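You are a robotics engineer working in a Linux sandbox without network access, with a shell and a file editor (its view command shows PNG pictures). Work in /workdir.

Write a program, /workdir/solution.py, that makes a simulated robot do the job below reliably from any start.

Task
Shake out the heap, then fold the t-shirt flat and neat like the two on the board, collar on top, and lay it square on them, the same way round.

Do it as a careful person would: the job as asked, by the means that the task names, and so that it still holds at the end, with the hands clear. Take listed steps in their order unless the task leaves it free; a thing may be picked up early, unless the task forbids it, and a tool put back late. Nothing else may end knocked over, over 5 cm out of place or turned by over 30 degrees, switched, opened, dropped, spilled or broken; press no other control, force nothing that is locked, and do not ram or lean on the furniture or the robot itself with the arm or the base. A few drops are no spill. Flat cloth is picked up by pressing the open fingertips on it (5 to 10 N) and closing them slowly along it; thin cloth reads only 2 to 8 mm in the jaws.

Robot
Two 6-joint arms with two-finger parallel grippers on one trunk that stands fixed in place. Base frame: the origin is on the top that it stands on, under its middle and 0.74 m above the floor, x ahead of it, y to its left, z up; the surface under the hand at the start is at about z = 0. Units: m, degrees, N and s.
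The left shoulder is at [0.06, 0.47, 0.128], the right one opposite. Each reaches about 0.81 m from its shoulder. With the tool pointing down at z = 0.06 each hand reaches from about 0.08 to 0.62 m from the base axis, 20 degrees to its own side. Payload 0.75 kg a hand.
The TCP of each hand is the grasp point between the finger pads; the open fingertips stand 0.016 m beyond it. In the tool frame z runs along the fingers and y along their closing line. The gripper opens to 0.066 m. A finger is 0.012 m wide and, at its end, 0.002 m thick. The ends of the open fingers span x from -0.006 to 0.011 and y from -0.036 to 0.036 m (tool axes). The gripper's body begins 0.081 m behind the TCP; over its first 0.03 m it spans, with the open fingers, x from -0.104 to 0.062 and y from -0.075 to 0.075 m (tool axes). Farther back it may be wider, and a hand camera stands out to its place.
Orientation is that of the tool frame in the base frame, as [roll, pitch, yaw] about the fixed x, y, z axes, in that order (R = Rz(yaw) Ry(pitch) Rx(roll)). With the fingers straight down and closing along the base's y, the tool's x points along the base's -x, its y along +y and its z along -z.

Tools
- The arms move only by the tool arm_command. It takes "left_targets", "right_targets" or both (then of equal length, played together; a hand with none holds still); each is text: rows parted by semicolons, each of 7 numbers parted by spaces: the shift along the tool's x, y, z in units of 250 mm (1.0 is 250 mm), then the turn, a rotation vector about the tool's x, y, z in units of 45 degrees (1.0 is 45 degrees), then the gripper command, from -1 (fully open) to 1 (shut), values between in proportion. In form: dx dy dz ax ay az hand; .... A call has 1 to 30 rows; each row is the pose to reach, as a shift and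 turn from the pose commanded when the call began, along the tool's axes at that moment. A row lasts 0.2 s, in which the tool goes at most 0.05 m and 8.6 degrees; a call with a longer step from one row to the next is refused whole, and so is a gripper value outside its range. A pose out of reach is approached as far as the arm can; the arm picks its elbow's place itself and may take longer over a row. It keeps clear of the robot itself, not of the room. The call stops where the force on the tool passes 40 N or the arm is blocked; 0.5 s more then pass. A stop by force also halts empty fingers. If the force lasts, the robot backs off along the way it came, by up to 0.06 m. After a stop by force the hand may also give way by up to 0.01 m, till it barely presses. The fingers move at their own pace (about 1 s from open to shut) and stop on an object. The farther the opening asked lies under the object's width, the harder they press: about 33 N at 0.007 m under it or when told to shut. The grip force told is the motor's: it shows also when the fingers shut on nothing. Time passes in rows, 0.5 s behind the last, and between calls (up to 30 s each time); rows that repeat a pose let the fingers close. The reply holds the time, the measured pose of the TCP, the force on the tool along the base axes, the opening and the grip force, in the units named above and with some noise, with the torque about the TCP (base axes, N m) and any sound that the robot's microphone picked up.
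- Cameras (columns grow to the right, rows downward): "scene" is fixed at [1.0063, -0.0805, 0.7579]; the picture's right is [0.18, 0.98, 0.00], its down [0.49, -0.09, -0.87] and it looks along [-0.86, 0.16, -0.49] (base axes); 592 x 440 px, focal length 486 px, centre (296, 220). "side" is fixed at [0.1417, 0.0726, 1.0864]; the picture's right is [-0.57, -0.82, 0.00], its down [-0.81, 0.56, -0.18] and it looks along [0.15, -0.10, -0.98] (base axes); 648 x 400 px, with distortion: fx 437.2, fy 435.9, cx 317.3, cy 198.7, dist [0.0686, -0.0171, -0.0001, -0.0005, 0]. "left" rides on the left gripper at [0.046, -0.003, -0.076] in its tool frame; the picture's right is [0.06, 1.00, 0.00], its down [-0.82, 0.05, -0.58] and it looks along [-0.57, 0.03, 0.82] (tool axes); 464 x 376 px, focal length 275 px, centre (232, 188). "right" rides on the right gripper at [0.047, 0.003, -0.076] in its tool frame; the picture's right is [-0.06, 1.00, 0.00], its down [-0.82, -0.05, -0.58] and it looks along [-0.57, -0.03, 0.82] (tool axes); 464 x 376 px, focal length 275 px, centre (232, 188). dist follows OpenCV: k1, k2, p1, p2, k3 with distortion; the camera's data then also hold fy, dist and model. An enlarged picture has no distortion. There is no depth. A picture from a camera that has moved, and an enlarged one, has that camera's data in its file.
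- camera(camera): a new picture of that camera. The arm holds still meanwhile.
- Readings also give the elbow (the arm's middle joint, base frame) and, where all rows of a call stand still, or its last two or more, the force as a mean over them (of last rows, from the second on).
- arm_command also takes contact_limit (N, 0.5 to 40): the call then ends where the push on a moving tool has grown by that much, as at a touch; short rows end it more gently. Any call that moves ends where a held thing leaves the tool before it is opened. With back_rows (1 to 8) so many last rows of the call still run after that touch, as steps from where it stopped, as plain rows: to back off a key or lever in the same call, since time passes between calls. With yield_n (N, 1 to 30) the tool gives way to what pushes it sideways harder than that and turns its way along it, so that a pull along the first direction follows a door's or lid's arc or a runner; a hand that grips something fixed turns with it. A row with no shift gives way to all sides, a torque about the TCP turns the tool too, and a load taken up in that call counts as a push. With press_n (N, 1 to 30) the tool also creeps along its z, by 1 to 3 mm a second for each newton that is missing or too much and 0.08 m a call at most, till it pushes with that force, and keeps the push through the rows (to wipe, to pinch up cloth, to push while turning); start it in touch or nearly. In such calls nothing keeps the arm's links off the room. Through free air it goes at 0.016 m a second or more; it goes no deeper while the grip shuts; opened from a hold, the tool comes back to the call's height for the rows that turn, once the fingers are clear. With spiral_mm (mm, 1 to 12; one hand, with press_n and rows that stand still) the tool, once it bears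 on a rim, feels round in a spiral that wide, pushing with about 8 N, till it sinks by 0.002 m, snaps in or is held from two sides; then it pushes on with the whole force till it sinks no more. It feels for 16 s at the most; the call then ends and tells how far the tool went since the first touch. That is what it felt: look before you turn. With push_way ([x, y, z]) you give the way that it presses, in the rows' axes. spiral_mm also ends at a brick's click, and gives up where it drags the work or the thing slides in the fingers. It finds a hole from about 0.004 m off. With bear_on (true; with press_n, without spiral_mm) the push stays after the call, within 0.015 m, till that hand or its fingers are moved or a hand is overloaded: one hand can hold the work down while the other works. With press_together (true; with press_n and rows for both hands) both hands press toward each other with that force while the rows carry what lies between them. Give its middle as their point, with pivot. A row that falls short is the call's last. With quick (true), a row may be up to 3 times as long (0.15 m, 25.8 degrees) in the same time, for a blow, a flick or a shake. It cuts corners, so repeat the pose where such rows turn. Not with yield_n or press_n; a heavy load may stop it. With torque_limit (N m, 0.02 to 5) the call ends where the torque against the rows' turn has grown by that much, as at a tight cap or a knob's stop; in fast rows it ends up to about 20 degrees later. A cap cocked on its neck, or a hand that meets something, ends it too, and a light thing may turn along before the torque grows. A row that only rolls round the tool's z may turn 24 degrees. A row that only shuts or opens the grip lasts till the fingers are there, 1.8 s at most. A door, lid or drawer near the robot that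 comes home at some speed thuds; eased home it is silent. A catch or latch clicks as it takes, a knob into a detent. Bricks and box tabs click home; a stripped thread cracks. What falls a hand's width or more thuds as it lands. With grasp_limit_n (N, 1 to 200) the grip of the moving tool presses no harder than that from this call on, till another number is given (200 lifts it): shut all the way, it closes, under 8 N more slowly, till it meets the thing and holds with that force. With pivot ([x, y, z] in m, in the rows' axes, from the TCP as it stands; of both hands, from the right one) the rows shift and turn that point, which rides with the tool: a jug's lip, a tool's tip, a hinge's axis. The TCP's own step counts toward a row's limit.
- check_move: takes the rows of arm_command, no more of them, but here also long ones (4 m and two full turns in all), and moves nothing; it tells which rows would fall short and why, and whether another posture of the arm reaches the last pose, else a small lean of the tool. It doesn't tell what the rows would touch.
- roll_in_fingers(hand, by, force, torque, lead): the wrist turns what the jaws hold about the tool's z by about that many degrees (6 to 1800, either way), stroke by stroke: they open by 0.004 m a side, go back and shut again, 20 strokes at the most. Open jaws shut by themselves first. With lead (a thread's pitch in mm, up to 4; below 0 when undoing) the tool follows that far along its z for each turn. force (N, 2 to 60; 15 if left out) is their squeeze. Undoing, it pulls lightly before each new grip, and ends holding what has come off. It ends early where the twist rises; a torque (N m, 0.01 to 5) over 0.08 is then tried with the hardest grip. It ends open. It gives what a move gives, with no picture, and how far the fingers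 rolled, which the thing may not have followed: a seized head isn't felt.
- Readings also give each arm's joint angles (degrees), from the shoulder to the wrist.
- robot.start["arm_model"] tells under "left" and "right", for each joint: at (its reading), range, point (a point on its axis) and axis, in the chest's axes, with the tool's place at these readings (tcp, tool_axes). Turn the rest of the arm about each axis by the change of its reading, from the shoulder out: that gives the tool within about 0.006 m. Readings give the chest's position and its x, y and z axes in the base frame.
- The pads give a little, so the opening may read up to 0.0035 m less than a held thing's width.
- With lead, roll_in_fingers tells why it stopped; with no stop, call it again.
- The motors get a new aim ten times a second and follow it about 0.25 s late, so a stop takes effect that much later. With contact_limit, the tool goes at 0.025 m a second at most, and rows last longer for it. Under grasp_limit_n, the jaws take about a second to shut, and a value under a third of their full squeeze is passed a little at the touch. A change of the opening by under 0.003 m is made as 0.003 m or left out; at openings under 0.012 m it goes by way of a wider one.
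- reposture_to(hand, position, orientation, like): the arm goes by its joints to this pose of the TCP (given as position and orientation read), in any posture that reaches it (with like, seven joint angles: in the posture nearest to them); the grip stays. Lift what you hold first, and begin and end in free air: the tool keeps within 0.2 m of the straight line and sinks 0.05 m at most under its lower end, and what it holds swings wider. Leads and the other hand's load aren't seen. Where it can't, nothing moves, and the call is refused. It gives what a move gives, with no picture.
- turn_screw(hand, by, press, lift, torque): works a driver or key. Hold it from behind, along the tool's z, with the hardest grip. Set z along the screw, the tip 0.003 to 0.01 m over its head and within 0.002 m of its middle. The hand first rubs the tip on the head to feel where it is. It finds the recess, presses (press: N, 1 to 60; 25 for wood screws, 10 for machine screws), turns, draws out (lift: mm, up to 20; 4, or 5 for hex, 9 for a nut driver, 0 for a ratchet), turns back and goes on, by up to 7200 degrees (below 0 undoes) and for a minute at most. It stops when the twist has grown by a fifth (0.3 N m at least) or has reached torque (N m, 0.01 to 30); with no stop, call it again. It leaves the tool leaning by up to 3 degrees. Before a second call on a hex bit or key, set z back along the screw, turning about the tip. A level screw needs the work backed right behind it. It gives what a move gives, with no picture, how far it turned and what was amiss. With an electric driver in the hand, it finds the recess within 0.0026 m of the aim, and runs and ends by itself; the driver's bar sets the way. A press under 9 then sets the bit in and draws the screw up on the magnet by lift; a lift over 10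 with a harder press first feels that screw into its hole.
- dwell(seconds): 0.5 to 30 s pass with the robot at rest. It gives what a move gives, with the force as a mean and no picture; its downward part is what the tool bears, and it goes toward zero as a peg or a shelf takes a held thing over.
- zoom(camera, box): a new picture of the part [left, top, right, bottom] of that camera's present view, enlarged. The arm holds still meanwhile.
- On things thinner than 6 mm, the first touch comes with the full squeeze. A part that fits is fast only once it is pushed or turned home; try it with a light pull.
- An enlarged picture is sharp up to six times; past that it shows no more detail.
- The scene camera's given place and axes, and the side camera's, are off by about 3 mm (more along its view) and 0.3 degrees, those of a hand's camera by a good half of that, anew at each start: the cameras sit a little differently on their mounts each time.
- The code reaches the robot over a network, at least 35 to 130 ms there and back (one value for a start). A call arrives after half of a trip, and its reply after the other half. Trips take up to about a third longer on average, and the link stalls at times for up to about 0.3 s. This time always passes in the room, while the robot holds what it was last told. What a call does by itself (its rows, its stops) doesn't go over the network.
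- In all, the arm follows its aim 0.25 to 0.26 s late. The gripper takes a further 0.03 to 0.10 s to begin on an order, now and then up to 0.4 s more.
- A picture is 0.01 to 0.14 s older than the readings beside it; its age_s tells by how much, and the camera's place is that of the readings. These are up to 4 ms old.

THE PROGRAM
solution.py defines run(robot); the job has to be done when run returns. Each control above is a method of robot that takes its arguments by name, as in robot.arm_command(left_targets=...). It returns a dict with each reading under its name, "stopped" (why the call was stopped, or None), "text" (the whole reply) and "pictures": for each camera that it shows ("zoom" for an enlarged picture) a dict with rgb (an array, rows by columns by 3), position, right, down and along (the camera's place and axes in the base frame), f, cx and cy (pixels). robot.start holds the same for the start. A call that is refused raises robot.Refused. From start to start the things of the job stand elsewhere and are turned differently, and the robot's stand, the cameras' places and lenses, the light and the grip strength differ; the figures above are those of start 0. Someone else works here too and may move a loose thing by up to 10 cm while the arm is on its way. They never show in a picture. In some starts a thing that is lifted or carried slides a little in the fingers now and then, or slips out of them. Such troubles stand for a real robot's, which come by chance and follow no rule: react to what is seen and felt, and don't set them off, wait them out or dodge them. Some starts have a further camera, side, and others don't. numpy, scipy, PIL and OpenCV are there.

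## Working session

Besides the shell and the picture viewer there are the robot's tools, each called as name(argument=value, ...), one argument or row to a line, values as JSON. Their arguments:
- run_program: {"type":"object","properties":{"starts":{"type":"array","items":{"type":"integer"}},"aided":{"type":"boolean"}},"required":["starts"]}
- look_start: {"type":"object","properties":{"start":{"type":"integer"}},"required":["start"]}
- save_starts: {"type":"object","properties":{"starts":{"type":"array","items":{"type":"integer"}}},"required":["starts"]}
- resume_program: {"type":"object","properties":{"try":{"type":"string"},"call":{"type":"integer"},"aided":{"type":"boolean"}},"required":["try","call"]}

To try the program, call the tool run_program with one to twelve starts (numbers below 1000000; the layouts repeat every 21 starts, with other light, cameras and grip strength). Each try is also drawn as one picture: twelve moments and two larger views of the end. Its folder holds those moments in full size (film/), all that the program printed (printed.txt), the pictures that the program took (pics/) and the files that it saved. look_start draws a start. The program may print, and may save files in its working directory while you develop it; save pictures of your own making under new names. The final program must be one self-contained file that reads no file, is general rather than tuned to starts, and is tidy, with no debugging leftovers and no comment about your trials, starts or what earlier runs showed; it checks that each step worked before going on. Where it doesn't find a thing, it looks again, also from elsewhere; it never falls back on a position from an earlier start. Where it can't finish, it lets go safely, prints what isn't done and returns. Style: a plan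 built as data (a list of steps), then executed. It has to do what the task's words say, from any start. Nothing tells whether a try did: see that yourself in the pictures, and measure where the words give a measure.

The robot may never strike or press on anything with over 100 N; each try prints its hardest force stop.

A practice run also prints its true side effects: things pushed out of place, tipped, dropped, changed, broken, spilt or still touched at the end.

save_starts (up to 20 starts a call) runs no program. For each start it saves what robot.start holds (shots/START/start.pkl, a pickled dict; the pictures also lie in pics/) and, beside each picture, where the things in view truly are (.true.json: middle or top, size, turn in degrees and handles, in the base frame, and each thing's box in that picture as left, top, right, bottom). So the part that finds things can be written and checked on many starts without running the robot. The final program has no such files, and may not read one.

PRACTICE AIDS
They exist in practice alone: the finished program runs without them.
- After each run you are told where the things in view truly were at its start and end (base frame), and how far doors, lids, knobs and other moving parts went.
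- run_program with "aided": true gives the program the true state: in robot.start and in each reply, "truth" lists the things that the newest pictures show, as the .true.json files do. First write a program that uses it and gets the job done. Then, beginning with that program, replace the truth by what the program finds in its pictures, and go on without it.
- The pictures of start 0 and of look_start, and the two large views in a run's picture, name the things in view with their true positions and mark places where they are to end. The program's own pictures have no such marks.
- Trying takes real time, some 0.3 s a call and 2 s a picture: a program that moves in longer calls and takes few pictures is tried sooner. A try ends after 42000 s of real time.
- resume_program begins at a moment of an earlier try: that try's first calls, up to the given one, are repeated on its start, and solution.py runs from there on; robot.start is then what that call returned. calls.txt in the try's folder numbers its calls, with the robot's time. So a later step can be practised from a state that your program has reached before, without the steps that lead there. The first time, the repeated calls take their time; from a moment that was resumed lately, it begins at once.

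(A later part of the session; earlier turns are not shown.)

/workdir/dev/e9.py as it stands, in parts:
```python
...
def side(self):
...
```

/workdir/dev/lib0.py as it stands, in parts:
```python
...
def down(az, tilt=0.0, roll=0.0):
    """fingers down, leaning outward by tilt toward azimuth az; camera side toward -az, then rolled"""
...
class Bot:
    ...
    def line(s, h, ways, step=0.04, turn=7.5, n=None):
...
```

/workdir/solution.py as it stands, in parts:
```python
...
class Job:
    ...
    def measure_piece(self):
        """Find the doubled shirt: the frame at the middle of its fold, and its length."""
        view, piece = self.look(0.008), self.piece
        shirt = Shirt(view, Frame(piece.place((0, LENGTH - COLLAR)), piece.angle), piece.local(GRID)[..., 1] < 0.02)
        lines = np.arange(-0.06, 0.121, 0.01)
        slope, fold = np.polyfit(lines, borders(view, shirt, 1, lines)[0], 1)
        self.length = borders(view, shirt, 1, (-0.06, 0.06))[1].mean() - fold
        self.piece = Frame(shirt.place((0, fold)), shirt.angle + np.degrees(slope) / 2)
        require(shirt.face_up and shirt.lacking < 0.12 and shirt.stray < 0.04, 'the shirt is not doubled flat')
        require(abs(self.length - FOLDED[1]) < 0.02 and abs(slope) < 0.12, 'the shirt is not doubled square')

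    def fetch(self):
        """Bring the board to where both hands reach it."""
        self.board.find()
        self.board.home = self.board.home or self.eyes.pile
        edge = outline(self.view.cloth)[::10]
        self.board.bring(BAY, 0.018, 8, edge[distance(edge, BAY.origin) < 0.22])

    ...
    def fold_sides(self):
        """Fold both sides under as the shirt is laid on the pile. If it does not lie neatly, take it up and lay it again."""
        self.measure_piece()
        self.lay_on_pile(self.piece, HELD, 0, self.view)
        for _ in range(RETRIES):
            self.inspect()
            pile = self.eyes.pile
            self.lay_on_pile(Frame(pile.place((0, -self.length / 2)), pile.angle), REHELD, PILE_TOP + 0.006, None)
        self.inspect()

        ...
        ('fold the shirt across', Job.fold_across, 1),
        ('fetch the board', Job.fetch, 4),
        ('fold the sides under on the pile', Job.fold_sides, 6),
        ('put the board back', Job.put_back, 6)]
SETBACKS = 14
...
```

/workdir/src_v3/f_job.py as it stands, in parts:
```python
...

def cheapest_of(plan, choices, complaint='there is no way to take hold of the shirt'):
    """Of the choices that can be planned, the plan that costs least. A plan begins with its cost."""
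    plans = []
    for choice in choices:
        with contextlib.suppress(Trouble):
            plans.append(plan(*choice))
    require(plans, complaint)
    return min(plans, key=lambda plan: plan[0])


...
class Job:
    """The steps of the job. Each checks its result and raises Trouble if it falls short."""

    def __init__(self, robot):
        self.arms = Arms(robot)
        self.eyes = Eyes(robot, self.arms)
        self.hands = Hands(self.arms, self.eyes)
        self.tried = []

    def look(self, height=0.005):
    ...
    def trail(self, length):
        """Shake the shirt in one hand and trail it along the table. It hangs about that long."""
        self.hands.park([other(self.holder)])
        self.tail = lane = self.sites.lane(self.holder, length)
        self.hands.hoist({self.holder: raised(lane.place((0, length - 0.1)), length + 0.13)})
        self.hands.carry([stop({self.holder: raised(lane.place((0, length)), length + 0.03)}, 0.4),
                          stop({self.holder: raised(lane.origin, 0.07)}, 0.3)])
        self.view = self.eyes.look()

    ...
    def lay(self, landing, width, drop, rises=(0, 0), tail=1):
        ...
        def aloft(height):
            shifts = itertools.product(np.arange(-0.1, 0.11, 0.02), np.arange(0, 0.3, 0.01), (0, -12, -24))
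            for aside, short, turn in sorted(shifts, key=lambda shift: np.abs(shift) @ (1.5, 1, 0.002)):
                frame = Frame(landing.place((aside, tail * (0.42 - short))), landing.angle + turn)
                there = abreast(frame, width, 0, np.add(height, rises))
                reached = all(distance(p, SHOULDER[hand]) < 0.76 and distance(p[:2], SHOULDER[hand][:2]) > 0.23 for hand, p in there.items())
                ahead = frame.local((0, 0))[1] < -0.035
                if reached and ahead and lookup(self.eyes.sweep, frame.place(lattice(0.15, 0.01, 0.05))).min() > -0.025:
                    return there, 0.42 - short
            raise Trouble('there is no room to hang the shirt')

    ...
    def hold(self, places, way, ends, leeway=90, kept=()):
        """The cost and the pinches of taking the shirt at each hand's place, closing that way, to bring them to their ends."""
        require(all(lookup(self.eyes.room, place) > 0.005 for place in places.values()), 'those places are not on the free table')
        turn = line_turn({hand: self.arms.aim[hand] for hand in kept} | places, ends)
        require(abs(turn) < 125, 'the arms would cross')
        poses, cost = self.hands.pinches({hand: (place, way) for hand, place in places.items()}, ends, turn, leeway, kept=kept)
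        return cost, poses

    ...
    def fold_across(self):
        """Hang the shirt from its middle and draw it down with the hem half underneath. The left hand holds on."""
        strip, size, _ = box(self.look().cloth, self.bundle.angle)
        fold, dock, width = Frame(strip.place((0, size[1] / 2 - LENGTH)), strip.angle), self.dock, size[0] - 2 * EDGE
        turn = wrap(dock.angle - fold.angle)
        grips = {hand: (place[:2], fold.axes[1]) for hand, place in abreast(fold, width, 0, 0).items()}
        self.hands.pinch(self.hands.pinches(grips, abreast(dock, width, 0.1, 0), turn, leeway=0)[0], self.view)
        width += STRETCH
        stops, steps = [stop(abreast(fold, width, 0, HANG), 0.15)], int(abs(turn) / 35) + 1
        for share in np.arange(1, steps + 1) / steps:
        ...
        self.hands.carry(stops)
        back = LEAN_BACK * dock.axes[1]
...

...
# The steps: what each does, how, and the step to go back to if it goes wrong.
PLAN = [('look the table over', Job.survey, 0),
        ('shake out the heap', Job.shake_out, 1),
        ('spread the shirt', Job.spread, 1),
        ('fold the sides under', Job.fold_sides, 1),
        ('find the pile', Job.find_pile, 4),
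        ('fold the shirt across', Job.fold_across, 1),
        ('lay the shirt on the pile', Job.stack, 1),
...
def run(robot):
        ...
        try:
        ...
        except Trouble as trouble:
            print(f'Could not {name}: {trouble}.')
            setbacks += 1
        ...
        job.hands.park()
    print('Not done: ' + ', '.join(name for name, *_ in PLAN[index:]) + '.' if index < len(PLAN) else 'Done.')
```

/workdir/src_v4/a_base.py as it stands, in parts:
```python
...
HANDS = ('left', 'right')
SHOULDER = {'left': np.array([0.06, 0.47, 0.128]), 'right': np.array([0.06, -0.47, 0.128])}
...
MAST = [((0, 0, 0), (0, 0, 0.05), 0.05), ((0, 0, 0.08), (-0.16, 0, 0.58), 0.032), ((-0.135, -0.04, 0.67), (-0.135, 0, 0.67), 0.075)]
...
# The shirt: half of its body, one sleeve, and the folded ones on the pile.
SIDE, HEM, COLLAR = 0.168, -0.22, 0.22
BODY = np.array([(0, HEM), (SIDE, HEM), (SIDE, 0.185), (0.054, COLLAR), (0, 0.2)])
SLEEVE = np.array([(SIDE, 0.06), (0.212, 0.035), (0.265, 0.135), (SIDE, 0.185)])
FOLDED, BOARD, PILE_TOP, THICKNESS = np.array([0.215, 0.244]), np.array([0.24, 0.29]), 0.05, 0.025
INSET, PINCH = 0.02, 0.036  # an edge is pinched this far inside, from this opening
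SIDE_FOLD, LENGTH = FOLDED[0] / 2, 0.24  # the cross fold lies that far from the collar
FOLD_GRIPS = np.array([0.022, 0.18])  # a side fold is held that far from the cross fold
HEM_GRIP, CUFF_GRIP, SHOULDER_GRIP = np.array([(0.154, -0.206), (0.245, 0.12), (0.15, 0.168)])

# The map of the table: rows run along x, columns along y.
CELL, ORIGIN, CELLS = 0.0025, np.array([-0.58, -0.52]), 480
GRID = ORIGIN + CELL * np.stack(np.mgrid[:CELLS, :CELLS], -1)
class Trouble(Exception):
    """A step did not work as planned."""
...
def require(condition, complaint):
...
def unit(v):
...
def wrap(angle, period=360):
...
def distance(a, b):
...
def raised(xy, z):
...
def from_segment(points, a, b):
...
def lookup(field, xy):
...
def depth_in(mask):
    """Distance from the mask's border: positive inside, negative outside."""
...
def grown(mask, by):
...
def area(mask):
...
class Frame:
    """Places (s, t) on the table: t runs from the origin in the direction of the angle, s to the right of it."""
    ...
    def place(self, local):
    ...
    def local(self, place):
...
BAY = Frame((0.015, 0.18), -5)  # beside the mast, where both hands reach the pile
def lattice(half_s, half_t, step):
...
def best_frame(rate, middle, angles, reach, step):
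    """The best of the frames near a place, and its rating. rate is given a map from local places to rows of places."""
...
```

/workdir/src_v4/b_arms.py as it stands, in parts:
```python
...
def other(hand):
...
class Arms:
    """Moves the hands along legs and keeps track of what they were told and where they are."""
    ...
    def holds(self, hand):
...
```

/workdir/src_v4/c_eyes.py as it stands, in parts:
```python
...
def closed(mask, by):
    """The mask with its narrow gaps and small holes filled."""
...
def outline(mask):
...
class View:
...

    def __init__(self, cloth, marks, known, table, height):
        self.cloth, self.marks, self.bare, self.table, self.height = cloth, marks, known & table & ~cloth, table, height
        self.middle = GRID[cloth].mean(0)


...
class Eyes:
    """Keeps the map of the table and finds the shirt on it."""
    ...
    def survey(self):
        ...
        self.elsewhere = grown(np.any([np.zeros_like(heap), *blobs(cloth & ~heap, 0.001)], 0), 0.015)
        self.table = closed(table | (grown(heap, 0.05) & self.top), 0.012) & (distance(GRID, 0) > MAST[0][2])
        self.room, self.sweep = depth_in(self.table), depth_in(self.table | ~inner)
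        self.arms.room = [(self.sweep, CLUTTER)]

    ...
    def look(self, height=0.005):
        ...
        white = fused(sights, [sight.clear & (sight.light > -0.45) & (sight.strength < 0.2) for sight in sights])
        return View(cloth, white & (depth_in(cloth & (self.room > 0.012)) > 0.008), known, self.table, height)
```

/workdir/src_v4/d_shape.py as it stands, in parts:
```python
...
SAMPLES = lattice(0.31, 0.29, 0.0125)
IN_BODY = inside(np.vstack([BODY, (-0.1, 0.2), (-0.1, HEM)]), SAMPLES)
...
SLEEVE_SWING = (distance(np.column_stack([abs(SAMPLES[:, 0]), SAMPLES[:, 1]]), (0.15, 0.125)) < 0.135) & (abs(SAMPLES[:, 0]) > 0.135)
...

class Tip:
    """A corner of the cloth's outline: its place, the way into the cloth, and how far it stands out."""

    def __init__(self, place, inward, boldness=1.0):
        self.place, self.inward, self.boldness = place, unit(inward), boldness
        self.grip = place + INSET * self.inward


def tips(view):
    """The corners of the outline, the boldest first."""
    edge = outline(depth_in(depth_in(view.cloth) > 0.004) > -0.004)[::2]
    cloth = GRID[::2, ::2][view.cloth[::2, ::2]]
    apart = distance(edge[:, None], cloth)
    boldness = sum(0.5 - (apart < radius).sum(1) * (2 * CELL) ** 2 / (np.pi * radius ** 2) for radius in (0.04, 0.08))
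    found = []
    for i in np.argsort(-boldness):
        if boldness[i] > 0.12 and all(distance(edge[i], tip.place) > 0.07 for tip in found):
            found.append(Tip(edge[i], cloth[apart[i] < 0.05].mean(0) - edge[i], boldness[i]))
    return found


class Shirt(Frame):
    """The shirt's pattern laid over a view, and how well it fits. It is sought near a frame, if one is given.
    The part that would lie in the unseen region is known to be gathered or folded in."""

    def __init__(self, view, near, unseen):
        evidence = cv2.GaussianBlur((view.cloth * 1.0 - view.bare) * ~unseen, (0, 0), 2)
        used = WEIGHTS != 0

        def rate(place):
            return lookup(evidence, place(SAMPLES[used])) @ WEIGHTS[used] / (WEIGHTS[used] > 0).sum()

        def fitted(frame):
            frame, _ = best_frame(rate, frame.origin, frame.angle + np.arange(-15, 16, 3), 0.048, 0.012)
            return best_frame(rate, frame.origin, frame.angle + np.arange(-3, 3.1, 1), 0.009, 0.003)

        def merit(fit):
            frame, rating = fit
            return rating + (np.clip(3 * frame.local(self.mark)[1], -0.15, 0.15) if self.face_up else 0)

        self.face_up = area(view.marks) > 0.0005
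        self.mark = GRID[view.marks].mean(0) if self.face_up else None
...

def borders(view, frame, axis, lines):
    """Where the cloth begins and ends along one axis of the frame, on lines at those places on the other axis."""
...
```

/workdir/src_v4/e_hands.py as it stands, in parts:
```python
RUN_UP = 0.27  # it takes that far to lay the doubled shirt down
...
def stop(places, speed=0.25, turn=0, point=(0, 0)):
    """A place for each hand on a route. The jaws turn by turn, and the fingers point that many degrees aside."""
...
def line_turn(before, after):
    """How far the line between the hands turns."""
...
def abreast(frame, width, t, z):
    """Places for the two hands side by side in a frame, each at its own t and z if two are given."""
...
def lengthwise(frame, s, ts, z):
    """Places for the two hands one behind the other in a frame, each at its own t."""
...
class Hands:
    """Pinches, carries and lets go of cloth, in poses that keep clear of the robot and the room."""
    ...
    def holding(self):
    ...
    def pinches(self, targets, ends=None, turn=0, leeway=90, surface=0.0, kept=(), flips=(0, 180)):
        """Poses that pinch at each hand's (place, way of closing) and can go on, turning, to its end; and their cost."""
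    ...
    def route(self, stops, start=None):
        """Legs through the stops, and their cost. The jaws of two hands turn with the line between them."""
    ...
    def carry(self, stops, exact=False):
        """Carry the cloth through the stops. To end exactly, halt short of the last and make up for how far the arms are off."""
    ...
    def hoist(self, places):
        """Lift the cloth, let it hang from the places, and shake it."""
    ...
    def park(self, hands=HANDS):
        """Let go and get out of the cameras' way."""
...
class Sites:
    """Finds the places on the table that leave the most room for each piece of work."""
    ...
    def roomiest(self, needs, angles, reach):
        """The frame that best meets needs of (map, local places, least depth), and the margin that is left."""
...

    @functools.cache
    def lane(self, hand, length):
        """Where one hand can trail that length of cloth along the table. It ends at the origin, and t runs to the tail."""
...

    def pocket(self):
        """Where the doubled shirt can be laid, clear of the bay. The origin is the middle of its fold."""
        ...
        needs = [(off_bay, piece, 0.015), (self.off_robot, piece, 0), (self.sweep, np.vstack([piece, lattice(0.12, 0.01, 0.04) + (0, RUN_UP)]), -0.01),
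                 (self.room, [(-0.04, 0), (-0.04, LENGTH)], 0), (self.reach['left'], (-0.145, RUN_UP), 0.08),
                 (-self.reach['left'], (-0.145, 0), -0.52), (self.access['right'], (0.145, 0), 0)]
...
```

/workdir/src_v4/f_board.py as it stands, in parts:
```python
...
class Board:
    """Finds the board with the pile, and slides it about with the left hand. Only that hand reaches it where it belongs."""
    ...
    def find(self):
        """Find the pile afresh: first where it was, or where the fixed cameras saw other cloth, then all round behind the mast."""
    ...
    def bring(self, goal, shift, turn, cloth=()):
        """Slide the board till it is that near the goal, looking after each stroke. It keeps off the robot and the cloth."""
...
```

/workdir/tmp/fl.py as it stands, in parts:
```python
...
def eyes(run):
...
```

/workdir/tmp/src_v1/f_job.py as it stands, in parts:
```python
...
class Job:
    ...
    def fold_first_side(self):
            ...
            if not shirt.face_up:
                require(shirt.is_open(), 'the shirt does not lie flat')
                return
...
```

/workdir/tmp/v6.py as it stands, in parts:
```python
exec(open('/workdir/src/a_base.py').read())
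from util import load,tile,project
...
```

```bash
cd /workdir; python - <<'E'
import re
def sub(f,a,b):
    s=open('src/'+f).read(); assert s.count(a)==1,(f,a,s.count(a)); open('src/'+f,'w').write(s.replace(a,b))
# pattern
sub('a_base.py',"SIDE, HEM, COLLAR = 0.168, -0.22, 0.22\n","SIDE, HEM, COLLAR, PRINT = 0.168, -0.24, 0.22, 0.033  # the print on its front begins at that t\n")
sub('a_base.py',"""SIDE_FOLD, LENGTH = FOLDED[0] / 2, 0.24  # the cross fold lies that far from the collar
FOLD_GRIPS = np.array([0.022, 0.18])  # a side fold is held that far from the cross fold
HEM_GRIP, CUFF_GRIP, SHOULDER_GRIP = np.array([(0.154, -0.206), (0.245, 0.12), (0.15, 0.168)])
""","""CROSS_FOLD, SIDE_FOLD = (HEM + COLLAR) / 2, 0.094  # the lines by which it is lifted to be folded
FOLD_GRIPS = np.array([0.022, 0.175])  # a side fold is held that far from the cross fold
SIDE_GRIPS = np.array([(0.154, -0.226), (0.15, 0.168)])  # by the hem and by the shoulder
HEM_HOLD, SIDE_HOLD = 0.297, 0.378  # hands that far apart keep the hem or a side taut
""")
sub('c_eyes.py','''    def __init__(self, cloth, marks, known, table, height):
        self.cloth, self.marks, self.bare, self.table, self.height = cloth, marks, known & table & ~cloth, table, height
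''','''    def __init__(self, cloth, marks, known, room, height):
        self.cloth, self.marks, self.bare, self.room, self.height = cloth, marks, known & (room > 0) & ~cloth, room, height
''')
sub('c_eyes.py',"known, self.table, height)","known, self.room, height)")
sub('c_eyes.py',"""        self.table = closed(table | (grown(heap, 0.05) & self.top), 0.012) & (distance(GRID, 0) > MAST[0][2])
        self.room, self.sweep = depth_in(self.table), depth_in(self.table | ~inner)
""","""        table = closed(table | (grown(heap, 0.05) & self.top), 0.012) & (distance(GRID, 0) > MAST[0][2])
        self.room, self.sweep = depth_in(table), depth_in(table | ~inner)
""")
s=open('src/d_shape.py').read()
a=s.index('class Tip:'); b=s.index('class Shirt(')
s=s[:a]+'''class Tip:
    """A corner of the cloth: where to pinch it, the way into the cloth, how far it stands out, and its two straight edges.
    Only the hem has square corners with two long edges."""

    def __init__(self, grip, inward, boldness=0.0, edges=((0, 0), (0, 0))):
        self.grip, self.inward, self.boldness = grip, inward, boldness
        self.is_square = abs(unit(edges).prod(0).sum()) < 0.27 and distance(edges, 0).min() > 0.06
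        self.is_hem = self.is_square and distance(edges, 0).min() > 0.135


def straight_start(line):
    """The longest straight stretch at the start of a line."""
    for end in range(8, len(line)):
        if from_segment(line[:end], line[0], line[end]).max() > 0.011:
            return line[end - 1] - line[0]
    return line[-1] - line[0]


def tips(view):
    """The corners of the outline that can be pinched on the free table, the boldest first."""
    edge = outline(depth_in(depth_in(view.cloth) > 0.004) > -0.004)[::2]
    cloth = GRID[::2, ::2][view.cloth[::2, ::2]]
    apart = distance(edge[:, None], cloth)
    boldness = sum(0.5 - (apart < radius).sum(1) * (2 * CELL) ** 2 / (np.pi * radius ** 2) for radius in (0.04, 0.08))
    places, found = [], []
    for i in np.argsort(-boldness):
        if boldness[i] > 0.12 and all(distance(edge[i], place) > 0.07 for place in places):
            places.append(edge[i])
            inward = unit(cloth[apart[i] < 0.05].mean(0) - edge[i])
            grips = edge[i] + np.outer(INSET + np.arange(0, 0.031, 0.005), inward)
            edges = [straight_start(np.roll(edge, -i, 0)), straight_start(np.roll(edge, -i - 1, 0)[::-1])]
            found += [Tip(grip, inward, boldness[i], edges) for grip in grips[lookup(view.room, grips) > 0.012][:1]]
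    return found


'''+s[b:]
a=s.index('        self.face_up = area'); b=s.index('def borders(')
s=s[:a]+'''        self.marks = GRID[view.marks]
        self.face_up = area(view.marks) > 0.0005
        first = fitted(near or best_frame(rate, view.middle, range(0, 360, 10), 0.06, 0.02)[0])
        turned = fitted(Frame(first[0].place((0, HEM + COLLAR)), first[0].angle + 180))
        frame, _ = first if merit(first) + 0.15 * (near is not None) >= merit(turned) else turned
        super().__init__(frame.origin, frame.angle)
        places = self.place(SAMPLES)
        cloth, bare = lookup(view.cloth, places), lookup(view.bare, places)
        counted = ~lookup(unseen, places)
        body = (IN_BODY > 0) & counted
        self.shown = body.sum() / (IN_BODY > 0).sum() + 0.2 * (near is not None)
        self.lacking = (bare & body).sum() / body.sum()
        self.covered = (cloth & body).sum() / body.sum()
        self.stray = (cloth & (lookup(view.room, places) > 0) & counted & (IN_BODY < -0.015) & ~SLEEVE_SWING).sum() / body.sum()
        self.rim = self.local(GRID[abs(depth_in(view.cloth) - INSET + 0.004) < 0.002])

    def is_open(self):
        return self.shown > 0.58 and self.lacking < 0.14 and self.covered > 0.72 and self.stray < 0.03

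    def side_grips(self, side):
        """Where to pinch the hem and the shoulder on one side."""
        hem, shoulder = SIDE_GRIPS * (side, 1)
        outward = 0.7 * self.rim @ unit((side, -1))
        grips = self.rim[[np.argmin(distance(self.rim, hem) - outward), np.argmin(distance(self.rim, shoulder))]]
        require((distance(grips, [hem, shoulder]) < (0.08, 0.05)).all(), 'the edge of the shirt is not there')
        return self.place(grips)


'''+s[b:]
s=s.replace("frame.local(self.mark)[1]","frame.local(self.marks.mean(0))[1]")
open('src/d_shape.py','w').write(s)

s=open('src/e_hands.py').read()
a=s.index('    @functools.cache\n    def landing(')
s=s[:a]+'''    def drawing_needs(self, width, run):
        """What it takes for both hands, that far apart, to draw the shirt that far to the origin."""
        needs = [(self.off_robot, lattice(width / 2, 0.1, 0.02) + (0, 0.1), 0), (self.sweep, lattice(0.16, 0.15, 0.05) + (0, 0.2), -0.025)]
        for hand, s in zip(HANDS, (-width / 2, width / 2)):
            needs += [(self.access[hand], (s, 0), 0), (self.room, (s, 0), 0), (self.reach[hand], (s, run), 0.02),
                      (-3 * self.reach[hand], lattice(0.01, 0.15, 0.05) + (s, 0.2), -3 * 0.58)]
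        return needs

    @functools.cache
    def landing(self, width):
        """Where both hands can draw the shirt out. They end on either side of the origin, and t runs to the tail."""
        corner = (0.24 if width < 0.33 else 0.15, 0.28)
        needs = [(self.sweep, np.add(corner, [(0, 0), (0, 0.12)]), 0.01), (self.room, [(-0.154, 0.31), (0.154, 0.33)], 0.005),
                 (self.access['right'], corner, 0), (self.access['left'], corner, 0)]
        return self.roomiest(needs + self.drawing_needs(width, 0.36), range(5, 46, 10), 0.25)[0]

    def runway(self):
        """Where the shirt can be drawn out by its hem, to be taken by its middle or by its right side next."""
        hem, shoulder = SIDE_GRIPS - (0, SIDE_GRIPS[0, 1])
        needs = [(self.sweep, lattice(SIDE, 0.04, 0.04) + (0, 0.4), -0.02), (self.access['left'], [hem, (-0.145, 0.21)], 0.01),
                 (self.access['right'], shoulder, 0.01)]
        return self.roomiest(needs + self.drawing_needs(HEM_HOLD, 0.36), range(-15, 46, 10), 0.25)[0]

    def berth(self):
        """Where the shirt can lie flat, its hem toward the left arm, so that both its sides can be pinched."""
        body = lattice(0.16, 0.22, 0.04) + (0, CROSS_FOLD)
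        needs = [(self.off_robot, body, 0), (self.sweep, np.vstack([body, (0.25, 0.12)]), -0.015), (2 * self.room, 0.9 * body, 0.03)]
        needs += [(self.access[hand], [(s, CROSS_FOLD), end], 0.02) for hand, s, end in zip(HANDS, (-0.14, 0.14), SIDE_GRIPS)]
        return self.roomiest(needs, range(-75, -34, 10), 0.15)[0]

'''+s[s.index('    def pocket('):]
s=s.replace("[(-0.04, 0), (-0.04, LENGTH)]","[(-0.04, 0), (-0.04, FOLDED[1])]")
open('src/e_hands.py','w').write(s)
E
cat > src/g_job.py <<'E'
HANG, STRETCH, LEAN_BACK = 0.26, 0.006, 18  # how high and how taut the shirt hangs from its middle, and how the fingers lean
# The way of the hands over the pile, as s and height: down and across, then back over the first layer.
FORTH = (0.08, 0.365), (-0.1075, 0.2)
BACK = (-0.05, 0.125), (0, 0.06), (0.0825, 0.022)
PATS = (0.08, -0.085), (-0.08, -0.085), (-0.08, 0), (-0.08, 0.07), (0.08, 0.07), (0.08, 0)
PRINT_AREA, LAYS, RELAYS = 0.0037, 10, 1
ALWAYS_SIDE = False


def cheapest_of(plans, complaint='there is no way to take hold of the shirt'):
    """Of the plans that can be made, the one that costs least. Each is a planner with its arguments, and tells its cost first."""
    made = []
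    for planner, *arguments in plans:
        with contextlib.suppress(Trouble):
            made.append(planner(*arguments))
    require(made, complaint)
    return min(made, key=lambda plan: plan[0])[1:]


class Job:
    """The steps of the job. Each checks its result and raises Trouble if it falls short."""

    def __init__(self, robot):
        self.arms = Arms(robot)
        self.eyes = Eyes(robot, self.arms)
        self.hands = Hands(self.arms, self.eyes)
        self.board = Board(self.arms, self.eyes, self.hands)
        self.missed = []

    def look(self, height=0.005):
        self.hands.park()
        self.view = self.eyes.look(height)
        return self.view

    def survey(self):
        self.hands.park()
        self.eyes.survey()
        self.sites = Sites(self.eyes)
        self.runway, self.berth, self.pocket = self.sites.runway(), self.sites.berth(), self.sites.pocket()

    def pinch(self, poses):
        """Pinch, and remember where that fails."""
        try:
            self.hands.pinch(poses, self.view)
        except Miss:
            self.missed += [p[:2] for hand, p in poses.items() if not self.arms.holds(hand)]
            raise

    def misses_at(self, tip):
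        return sum(distance(place, tip.grip) < 0.03 for place in self.missed)

    def hangs(self):
        return any(self.arms.aim[hand][Z] > 0.12 for hand in self.hands.holding())

    def pick_up(self):
        """Take the shirt with one hand: by a corner, or else anywhere on the free table."""
        def plan(hand, tip):
            poses, cost = self.hands.pinches({hand: (tip.grip, tip.inward)})
            return cost / 10 - tip.boldness + self.misses_at(tip) + distance(tip.grip, SHOULDER[hand][:2]), poses

        view = self.look()
        depth = np.minimum(depth_in(view.cloth), view.room)
        require(depth.max() > 0.008, 'the shirt is not on the table')
        corners = [*tips(view), Tip(GRID.reshape(-1, 2)[depth.argmax()], (1, 0))]
        self.pinch(*cheapest_of(itertools.product([plan], HANDS, corners)))

    def trail(self, hand):
        """Shake the shirt in one hand and trail it along the table."""
        self.hands.park([other(hand)])
        lane = self.sites.lane(hand, TRAIL)
        self.hands.hoist({hand: raised(lane.place((0, TRAIL - 0.1)), TRAIL + 0.13)})
        self.hands.carry([stop({hand: raised(lane.place((0, TRAIL)), TRAIL + 0.03)}, 0.4), stop({hand: raised(lane.origin, 0.07)}, 0.3)])
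        self.view, self.unseen, self.expected = self.eyes.look(), None, None

    def shake_out(self):
        """Shake the shirt out. If it had to be picked up, do so again by the corner that hung lowest."""
        if not self.hangs():
            self.pick_up()
            holder, = self.hands.holding()
            self.trail(holder)
            self.pinch(cheapest_of(self.corner_plans([holder]))[0])
            self.trail(other(holder))
        else:
            self.trail(self.hands.holding()[0])

    def lay(self, landing, width, drop, tail=1):
        """Hang the shirt from both hands, that far apart, shake it, and draw it onto the table. It hangs that far down,
        must not touch too soon, and trails from the landing along t or, with a tail of -1, against it."""
        def aloft(height):
            shifts = itertools.product(np.arange(-0.1, 0.11, 0.02), np.arange(0, 0.3, 0.01), (0, -12, -24))
            for aside, short, turn in sorted(shifts, key=lambda shift: np.abs(shift) @ (1.5, 1, 0.002)):
                frame = Frame(landing.place((aside, tail * (0.44 - short))), landing.angle + turn)
                there = abreast(frame, width, 0, height)
                reached = all(distance(p, SHOULDER[hand]) < 0.765 and distance(p[:2], SHOULDER[hand][:2]) > 0.23 for hand, p in there.items())
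                ahead = frame.local((0, 0))[1] < -0.035
                if reached and ahead and lookup(self.eyes.sweep, frame.place(lattice(0.15, 0.01, 0.05))).min() > -0.025:
                    return there, 0.44 - short
            raise Trouble('there is no room to hang the shirt')

        self.hands.hoist(aloft(max(drop + 0.04, 0.47))[0])
        start, travel = aloft(drop + 0.02)
        above = abreast(landing, width, 0, max(drop - 1.05 * travel, 0.06))
        ends = abreast(landing, width, 0, 0.03 if tail > 0 else 0.055)
        self.hands.carry([stop(start, 0.3, line_turn(self.arms.aim, start)), stop(above, 0.25, line_turn(start, above)), stop(ends, 0.2)])
        self.unseen = landing.local(GRID)[..., 1] * tail < 0.02

    def hold(self, places, ways, ends, leeway=90):
        """The pinches for the hands that are given a way of closing, and their cost. Both go on from their places to their ends."""
        require(all(lookup(self.eyes.room, places[hand]) > 0.005 for hand in ways), 'those places are not on the free table')
        turn = line_turn(places, ends)
        require(abs(turn) < 125, 'the arms would cross')
        targets = {hand: (places[hand], way) for hand, way in ways.items()}
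        return self.hands.pinches(targets, ends, turn, leeway, kept=[hand for hand in HANDS if hand not in ways])

    def by_corners(self, *corners):
        """Plan to lay the shirt out from a corner for each hand; a hand that is given none keeps its hold. The hem is best:
        two of its corners, or one with the nearer of the two that are held. Else corners far apart are good."""
        taken = {hand: tip for hand, tip in zip(HANDS, corners) if tip}
        places = {hand: taken[hand].grip if hand in taken else self.arms.aim[hand][:2] for hand in HANDS}
        width = min(round(distance(*places.values()), 2), 0.52)
        require(taken and width > 0.15, 'the corners are too close')
        hem = all(tip.is_hem for tip in taken.values()) and width < 0.37
        if len(taken) == 1:
            (free, tip), = taken.items()
            hem = hem and self.arms.holds(free) and distance(self.arms.aim[free][:2], tip.grip) > width
        landing, width = (self.runway, HEM_HOLD) if hem else (self.sites.landing(width), width)
        poses, cost = self.hold(places, {hand: tip.inward for hand, tip in taken.items()}, abreast(landing, width, 0, 0))
        worth = [tip.boldness + 0.3 * tip.is_square - 0.5 * tip.is_hem * (self.unseen is not None) - self.misses_at(tip) for tip in taken.values()]
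        merit = np.mean(worth) + (2 + len(taken) / 2 if hem else 2 * width - 0.3 * len(taken))
        expected = Frame(landing.place((0, -SIDE_GRIPS[0, 1])), landing.angle) if hem else None
        return cost / 20 - merit, poses, expected, (landing, width, 0.46 if hem else 0.37 if width > 0.42 else 0.49)

    def corner_plans(self, holding):
        corners = [tip for tip in tips(self.view) if all(distance(tip.grip, self.arms.aim[hand][:2]) > 0.1 for hand in holding)]
        if len(holding) == 1:
            return [(self.by_corners, *(None if hand in holding else tip for hand in HANDS)) for tip in corners]
        return list(itertools.product([self.by_corners], *[corners[:5] + [None] * bool(holding)] * 2))

    def by_side(self, side):
        """Plan to lay the open shirt in the berth from one of its sides: toward the mast or away, so that it ends face up."""
        tail = side if self.shirt.face_up else -side
        landing = Frame(self.berth.place((0.14 * tail, SIDE_GRIPS[:, 1].mean())), self.berth.angle + 90)
        places = dict(zip(HANDS, self.shirt.side_grips(side)))
        poses, cost = self.hold(places, dict.fromkeys(HANDS, self.shirt.axes[0]), abreast(landing, SIDE_HOLD, 0, 0))
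        return cost / 20 - 4.5 + self.side_lays + 0.2 * tail, poses, self.berth, (landing, SIDE_HOLD, 0.33 if tail < 0 else 0.38, tail)

    def by_middle(self):
        """The line of the cross fold and the pinches at its ends, if the shirt lies face up and flat enough."""
        def plan(*insets):
            places = {hand: shirt.place((s, t)) for hand, s in zip(HANDS, (far + insets[0], near - insets[1]))}
            poses, cost = self.hold(places, dict.fromkeys(HANDS, shirt.axes[1]), abreast(self.pocket, 2 * SIDE, 0, 0), 0)
            return cost + 40 * sum(insets), Frame(shirt.place((0, t)), shirt.angle), poses

        shirt, slack = self.shirt, 0.007 * min(self.side_lays, 3)
        require(shirt and shirt.face_up, 'the shirt does not lie open and face up')
        hem, top = borders(self.view, shirt, 1, (-0.08, 0.08))
        by_print = np.percentile(shirt.local(shirt.marks)[:, 1], 2) - PRINT
        t = CROSS_FOLD + 0.7 * by_print + 0.3 * (hem.mean() - HEM)
        far, near = np.median(borders(self.view, shirt, 0, t - np.arange(0.01, 0.07, 0.01)), 1).clip(-SIDE, SIDE)
        require(abs(hem - HEM - by_print).max() < 0.03 + slack and near - far > 0.31 - slack, 'the shirt does not lie flat')
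        require(min(top) - by_print > COLLAR - 0.05 - 2 * slack and shirt.lacking < 0.09 + 2 * slack, 'the shirt is not spread')
        return cheapest_of(itertools.product([plan], *[(0.022, 0.036, 0.05)] * 2))

    def open_shirt(self):
        """The shirt, if the view shows it open and with its collar away from the left arm."""
        for near in [self.expected] * bool(self.expected) + [None] if self.unseen is not None else ():
            shirt = Shirt(self.view, near, self.unseen)
            if shirt.is_open() and abs(wrap(shirt.angle + 30)) < 85:
                return shirt
        return None

    def spread(self):
        """Lay the shirt out by ever better grips, till it lies face up and can be taken by its middle."""
        require(not self.hangs(), 'the shirt hangs from a hand')
        self.side_lays, ropes = 0, 0
        for _ in range(LAYS):
            self.hands.park([hand for hand in HANDS if not self.arms.holds(hand)])
            self.view = self.eyes.look()
            self.shirt = self.open_shirt()
            if self.shirt and self.hands.holding():
                self.look()
                self.shirt = self.open_shirt()
            with contextlib.suppress(Trouble):
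                require(self.side_lays or not ALWAYS_SIDE, 'x')
                return self.by_middle()
            ropes = ropes + 1 if area(self.view.cloth) < 0.05 and self.unseen is not None else 0
            require(ropes < 2, 'the shirt is twisted')
            sides = [(self.by_side, side) for side in (-1, 1) if self.shirt]
            poses, expected, how = cheapest_of(sides + self.corner_plans(self.hands.holding()))
            with contextlib.suppress(Miss):
                self.pinch(poses)
                self.lay(*how)
                self.expected, self.missed = expected, []
                self.side_lays += expected is self.berth
        raise Trouble('the shirt does not come to lie flat')

    def fold_across(self):
        """Hang the shirt from its middle and draw it down with the hem half underneath."""
        def across(frame, t, z):
            return abreast(Frame(frame.place((grips.mean(), 0)), frame.angle), np.ptp(grips) + STRETCH, t, z)

        fold, poses = self.by_middle()
        self.hands.pinch(poses, self.view)
        grips, back = fold.local([poses[hand][:2] for hand in HANDS])[:, 0], LEAN_BACK * self.pocket.axes[1]
        self.hands.carry([stop(across(fold, 0, HANG), 0.2), stop(across(self.pocket, RUN_UP, HANG), 0.2, wrap(self.pocket.angle - fold.angle))])
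        self.hands.carry([stop(across(self.pocket, RUN_UP, 0.235), 0.15), stop(across(self.pocket, 0.05, 0.05), 0.15, point=back),
                          stop(across(self.pocket, 0, 0.025), 0.1, point=back)], exact=True)
        self.piece = self.pocket

    def measure_piece(self):
        """Find the doubled shirt: its length, and its frame, which begins at the fold and runs through the print."""
        view, piece = self.look(0.008), self.piece
        shirt = Shirt(view, Frame(piece.place((0, -CROSS_FOLD)), piece.angle), piece.local(GRID)[..., 1] < 0.02)
        require(area(view.marks) > 0.65 * PRINT_AREA and shirt.lacking < 0.14 and shirt.stray < 0.05, 'the shirt is not doubled flat')
        middle = np.percentile(shirt.local(shirt.marks)[:, 0], (2, 98)).mean()
        lines = np.arange(-0.08, 0.121, 0.01)
        slope, fold = np.polyfit(lines, borders(view, shirt, 1, middle + lines)[0], 1)
        self.piece = Frame(shirt.place((middle, fold)), shirt.angle + 0.75 * np.degrees(slope))
        fold, top = borders(view, self.piece, 1, (-0.06, 0, 0.06))
        self.length = top[::2].mean() - fold.mean()
        require(abs(self.length - FOLDED[1]) < 0.021 and abs(slope) < 0.2, 'the shirt is not doubled square')

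    def fetch(self):
        """Bring the board to where both hands reach it."""
        self.board.find()
        self.board.home = self.board.home or self.eyes.pile
        edge = outline(self.view.cloth)[::10]
        self.board.bring(BAY, 0.018, 8, edge[distance(edge, BAY.origin) < 0.22])

    def lay_on_pile(self, piece, surface):
        """Hang the doubled shirt from the line of its right fold, lay it to and fro on the pile, and pat its edges down."""
        def over(s, z):
            return lengthwise(pile, s, ts - self.length / 2 + (-STRETCH / 4, STRETCH / 4), PILE_TOP + z)

        def plan(*signs):
            targets = {hand: (place, sign * piece.axes[0]) for (hand, place), sign in zip(lengthwise(piece, SIDE_FOLD, ts, 0).items(), signs)}
            poses, cost = self.hands.pinches(targets, leeway=45, surface=surface, flips=[0])
            return cost + self.hands.route(lift + forth + back, poses)[1], poses

        pile, ts = self.eyes.pile, FOLD_GRIPS - (0, max(self.length - FOLDED[1], 0))
        lift = [stop(lengthwise(piece, 0.07, ts, 0.2), 0.25), stop(lengthwise(piece, 0.05, ts, 0.46), 0.25),
                stop(over(0.08, 0.42), 0.2, wrap(pile.angle - piece.angle))]
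        forth, back = ([stop(over(s, z), 0.15) for s, z in way] for way in (FORTH, BACK))
        self.hands.pinch(*cheapest_of(itertools.product([plan], (1, -1), (1, -1))), None if surface else self.view)
        self.board.top = PILE_TOP + THICKNESS
        self.hands.carry(lift)
        self.hands.carry(forth, exact=True)
        self.hands.carry(back, exact=True)
        self.hands.park(['right'], rising=['left'])
        self.board.pat(PATS)

    def fold_sides(self):
        """Fold both sides under as the shirt is laid on the pile."""
        self.measure_piece()
        self.lay_on_pile(self.piece, 0)

    def inspect(self):
        """See that the shirt lies square on the pile. If it is only a little off, take it up and lay it again."""
        for again in range(RELAYS, -1, -1):
            shown, offset, jutting = self.board.judge()
            if shown > 0.72 * PRINT_AREA and abs(offset).max() < 0.024 and jutting < 0.0003:
                return
            require(again and shown > 0.6 * PRINT_AREA and jutting < 0.003, 'the shirt does not lie neatly')
            pile = self.eyes.pile
            self.lay_on_pile(Frame(pile.place(offset - (0, self.length / 2)), pile.angle), PILE_TOP + 0.006)

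    def put_back(self):
        if self.board.home:
            self.board.bring(self.board.home, 0.025, 15)

    def make_room(self):
        """After a mishap, get the shirt off the pile and the board back to its place."""
        if self.board.top > PILE_TOP:
            if not self.hands.holding():
                try:
                    self.pick_up()
                except Trouble:
                    pile = self.eyes.pile
                    self.hands.park()
                    self.hands.pinch(self.hands.pinches({'left': (pile.origin, pile.axes[0])}, surface=PILE_TOP + 0.006)[0], None)
            hand, spot = self.hands.holding()[0], self.pocket.place((0.06, 0.1))
            self.hands.park([other(hand)])
            self.hands.hoist({hand: raised(spot, 0.55)})
            self.hands.carry([stop({hand: raised(spot, 0.1)}, 0.4)])
            self.board.top = PILE_TOP
            self.board.find()
        self.put_back()


# The steps: what each does, how, and the step to go back to if it goes wrong.
PLAN = [('look the table over', Job.survey, Job.survey),
        ('make room', Job.make_room, Job.make_room),
        ('shake out the heap', Job.shake_out, Job.shake_out),
        ('spread the shirt', Job.spread, Job.shake_out),
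        ('fold the shirt across', Job.fold_across, Job.spread),
        ('check the cross fold', Job.measure_piece, Job.shake_out),
        ('fetch the board', Job.fetch, Job.fetch),
        ('fold the sides under on the pile', Job.fold_sides, Job.make_room),
        ('check the shirt on the pile', Job.inspect, Job.make_room),
        ('put the board back', Job.put_back, Job.put_back)]
SETBACKS = 14


def run(robot):
    job, steps, index, setbacks = Job(robot), [step for _, step, _ in PLAN], 0, 0
    while index < len(PLAN) and setbacks <= SETBACKS:
        name, step, fallback = PLAN[index]
        try:
            step(job)
            index += 1
        except Trouble as trouble:
            print(f'Could not {name}: {trouble}.')
            setbacks += 1
            if not (isinstance(trouble, Miss) and step is Job.fold_sides):
                index = steps.index(fallback)
    for last in (job.hands.park, job.put_back, job.hands.park):
        with contextlib.suppress(Trouble):
            last()
    print('Not done: ' + ', '.join(name for name, *_ in PLAN[index:]) + '.' if index < len(PLAN) else 'Done.')
E
```

```text
(no output)
```

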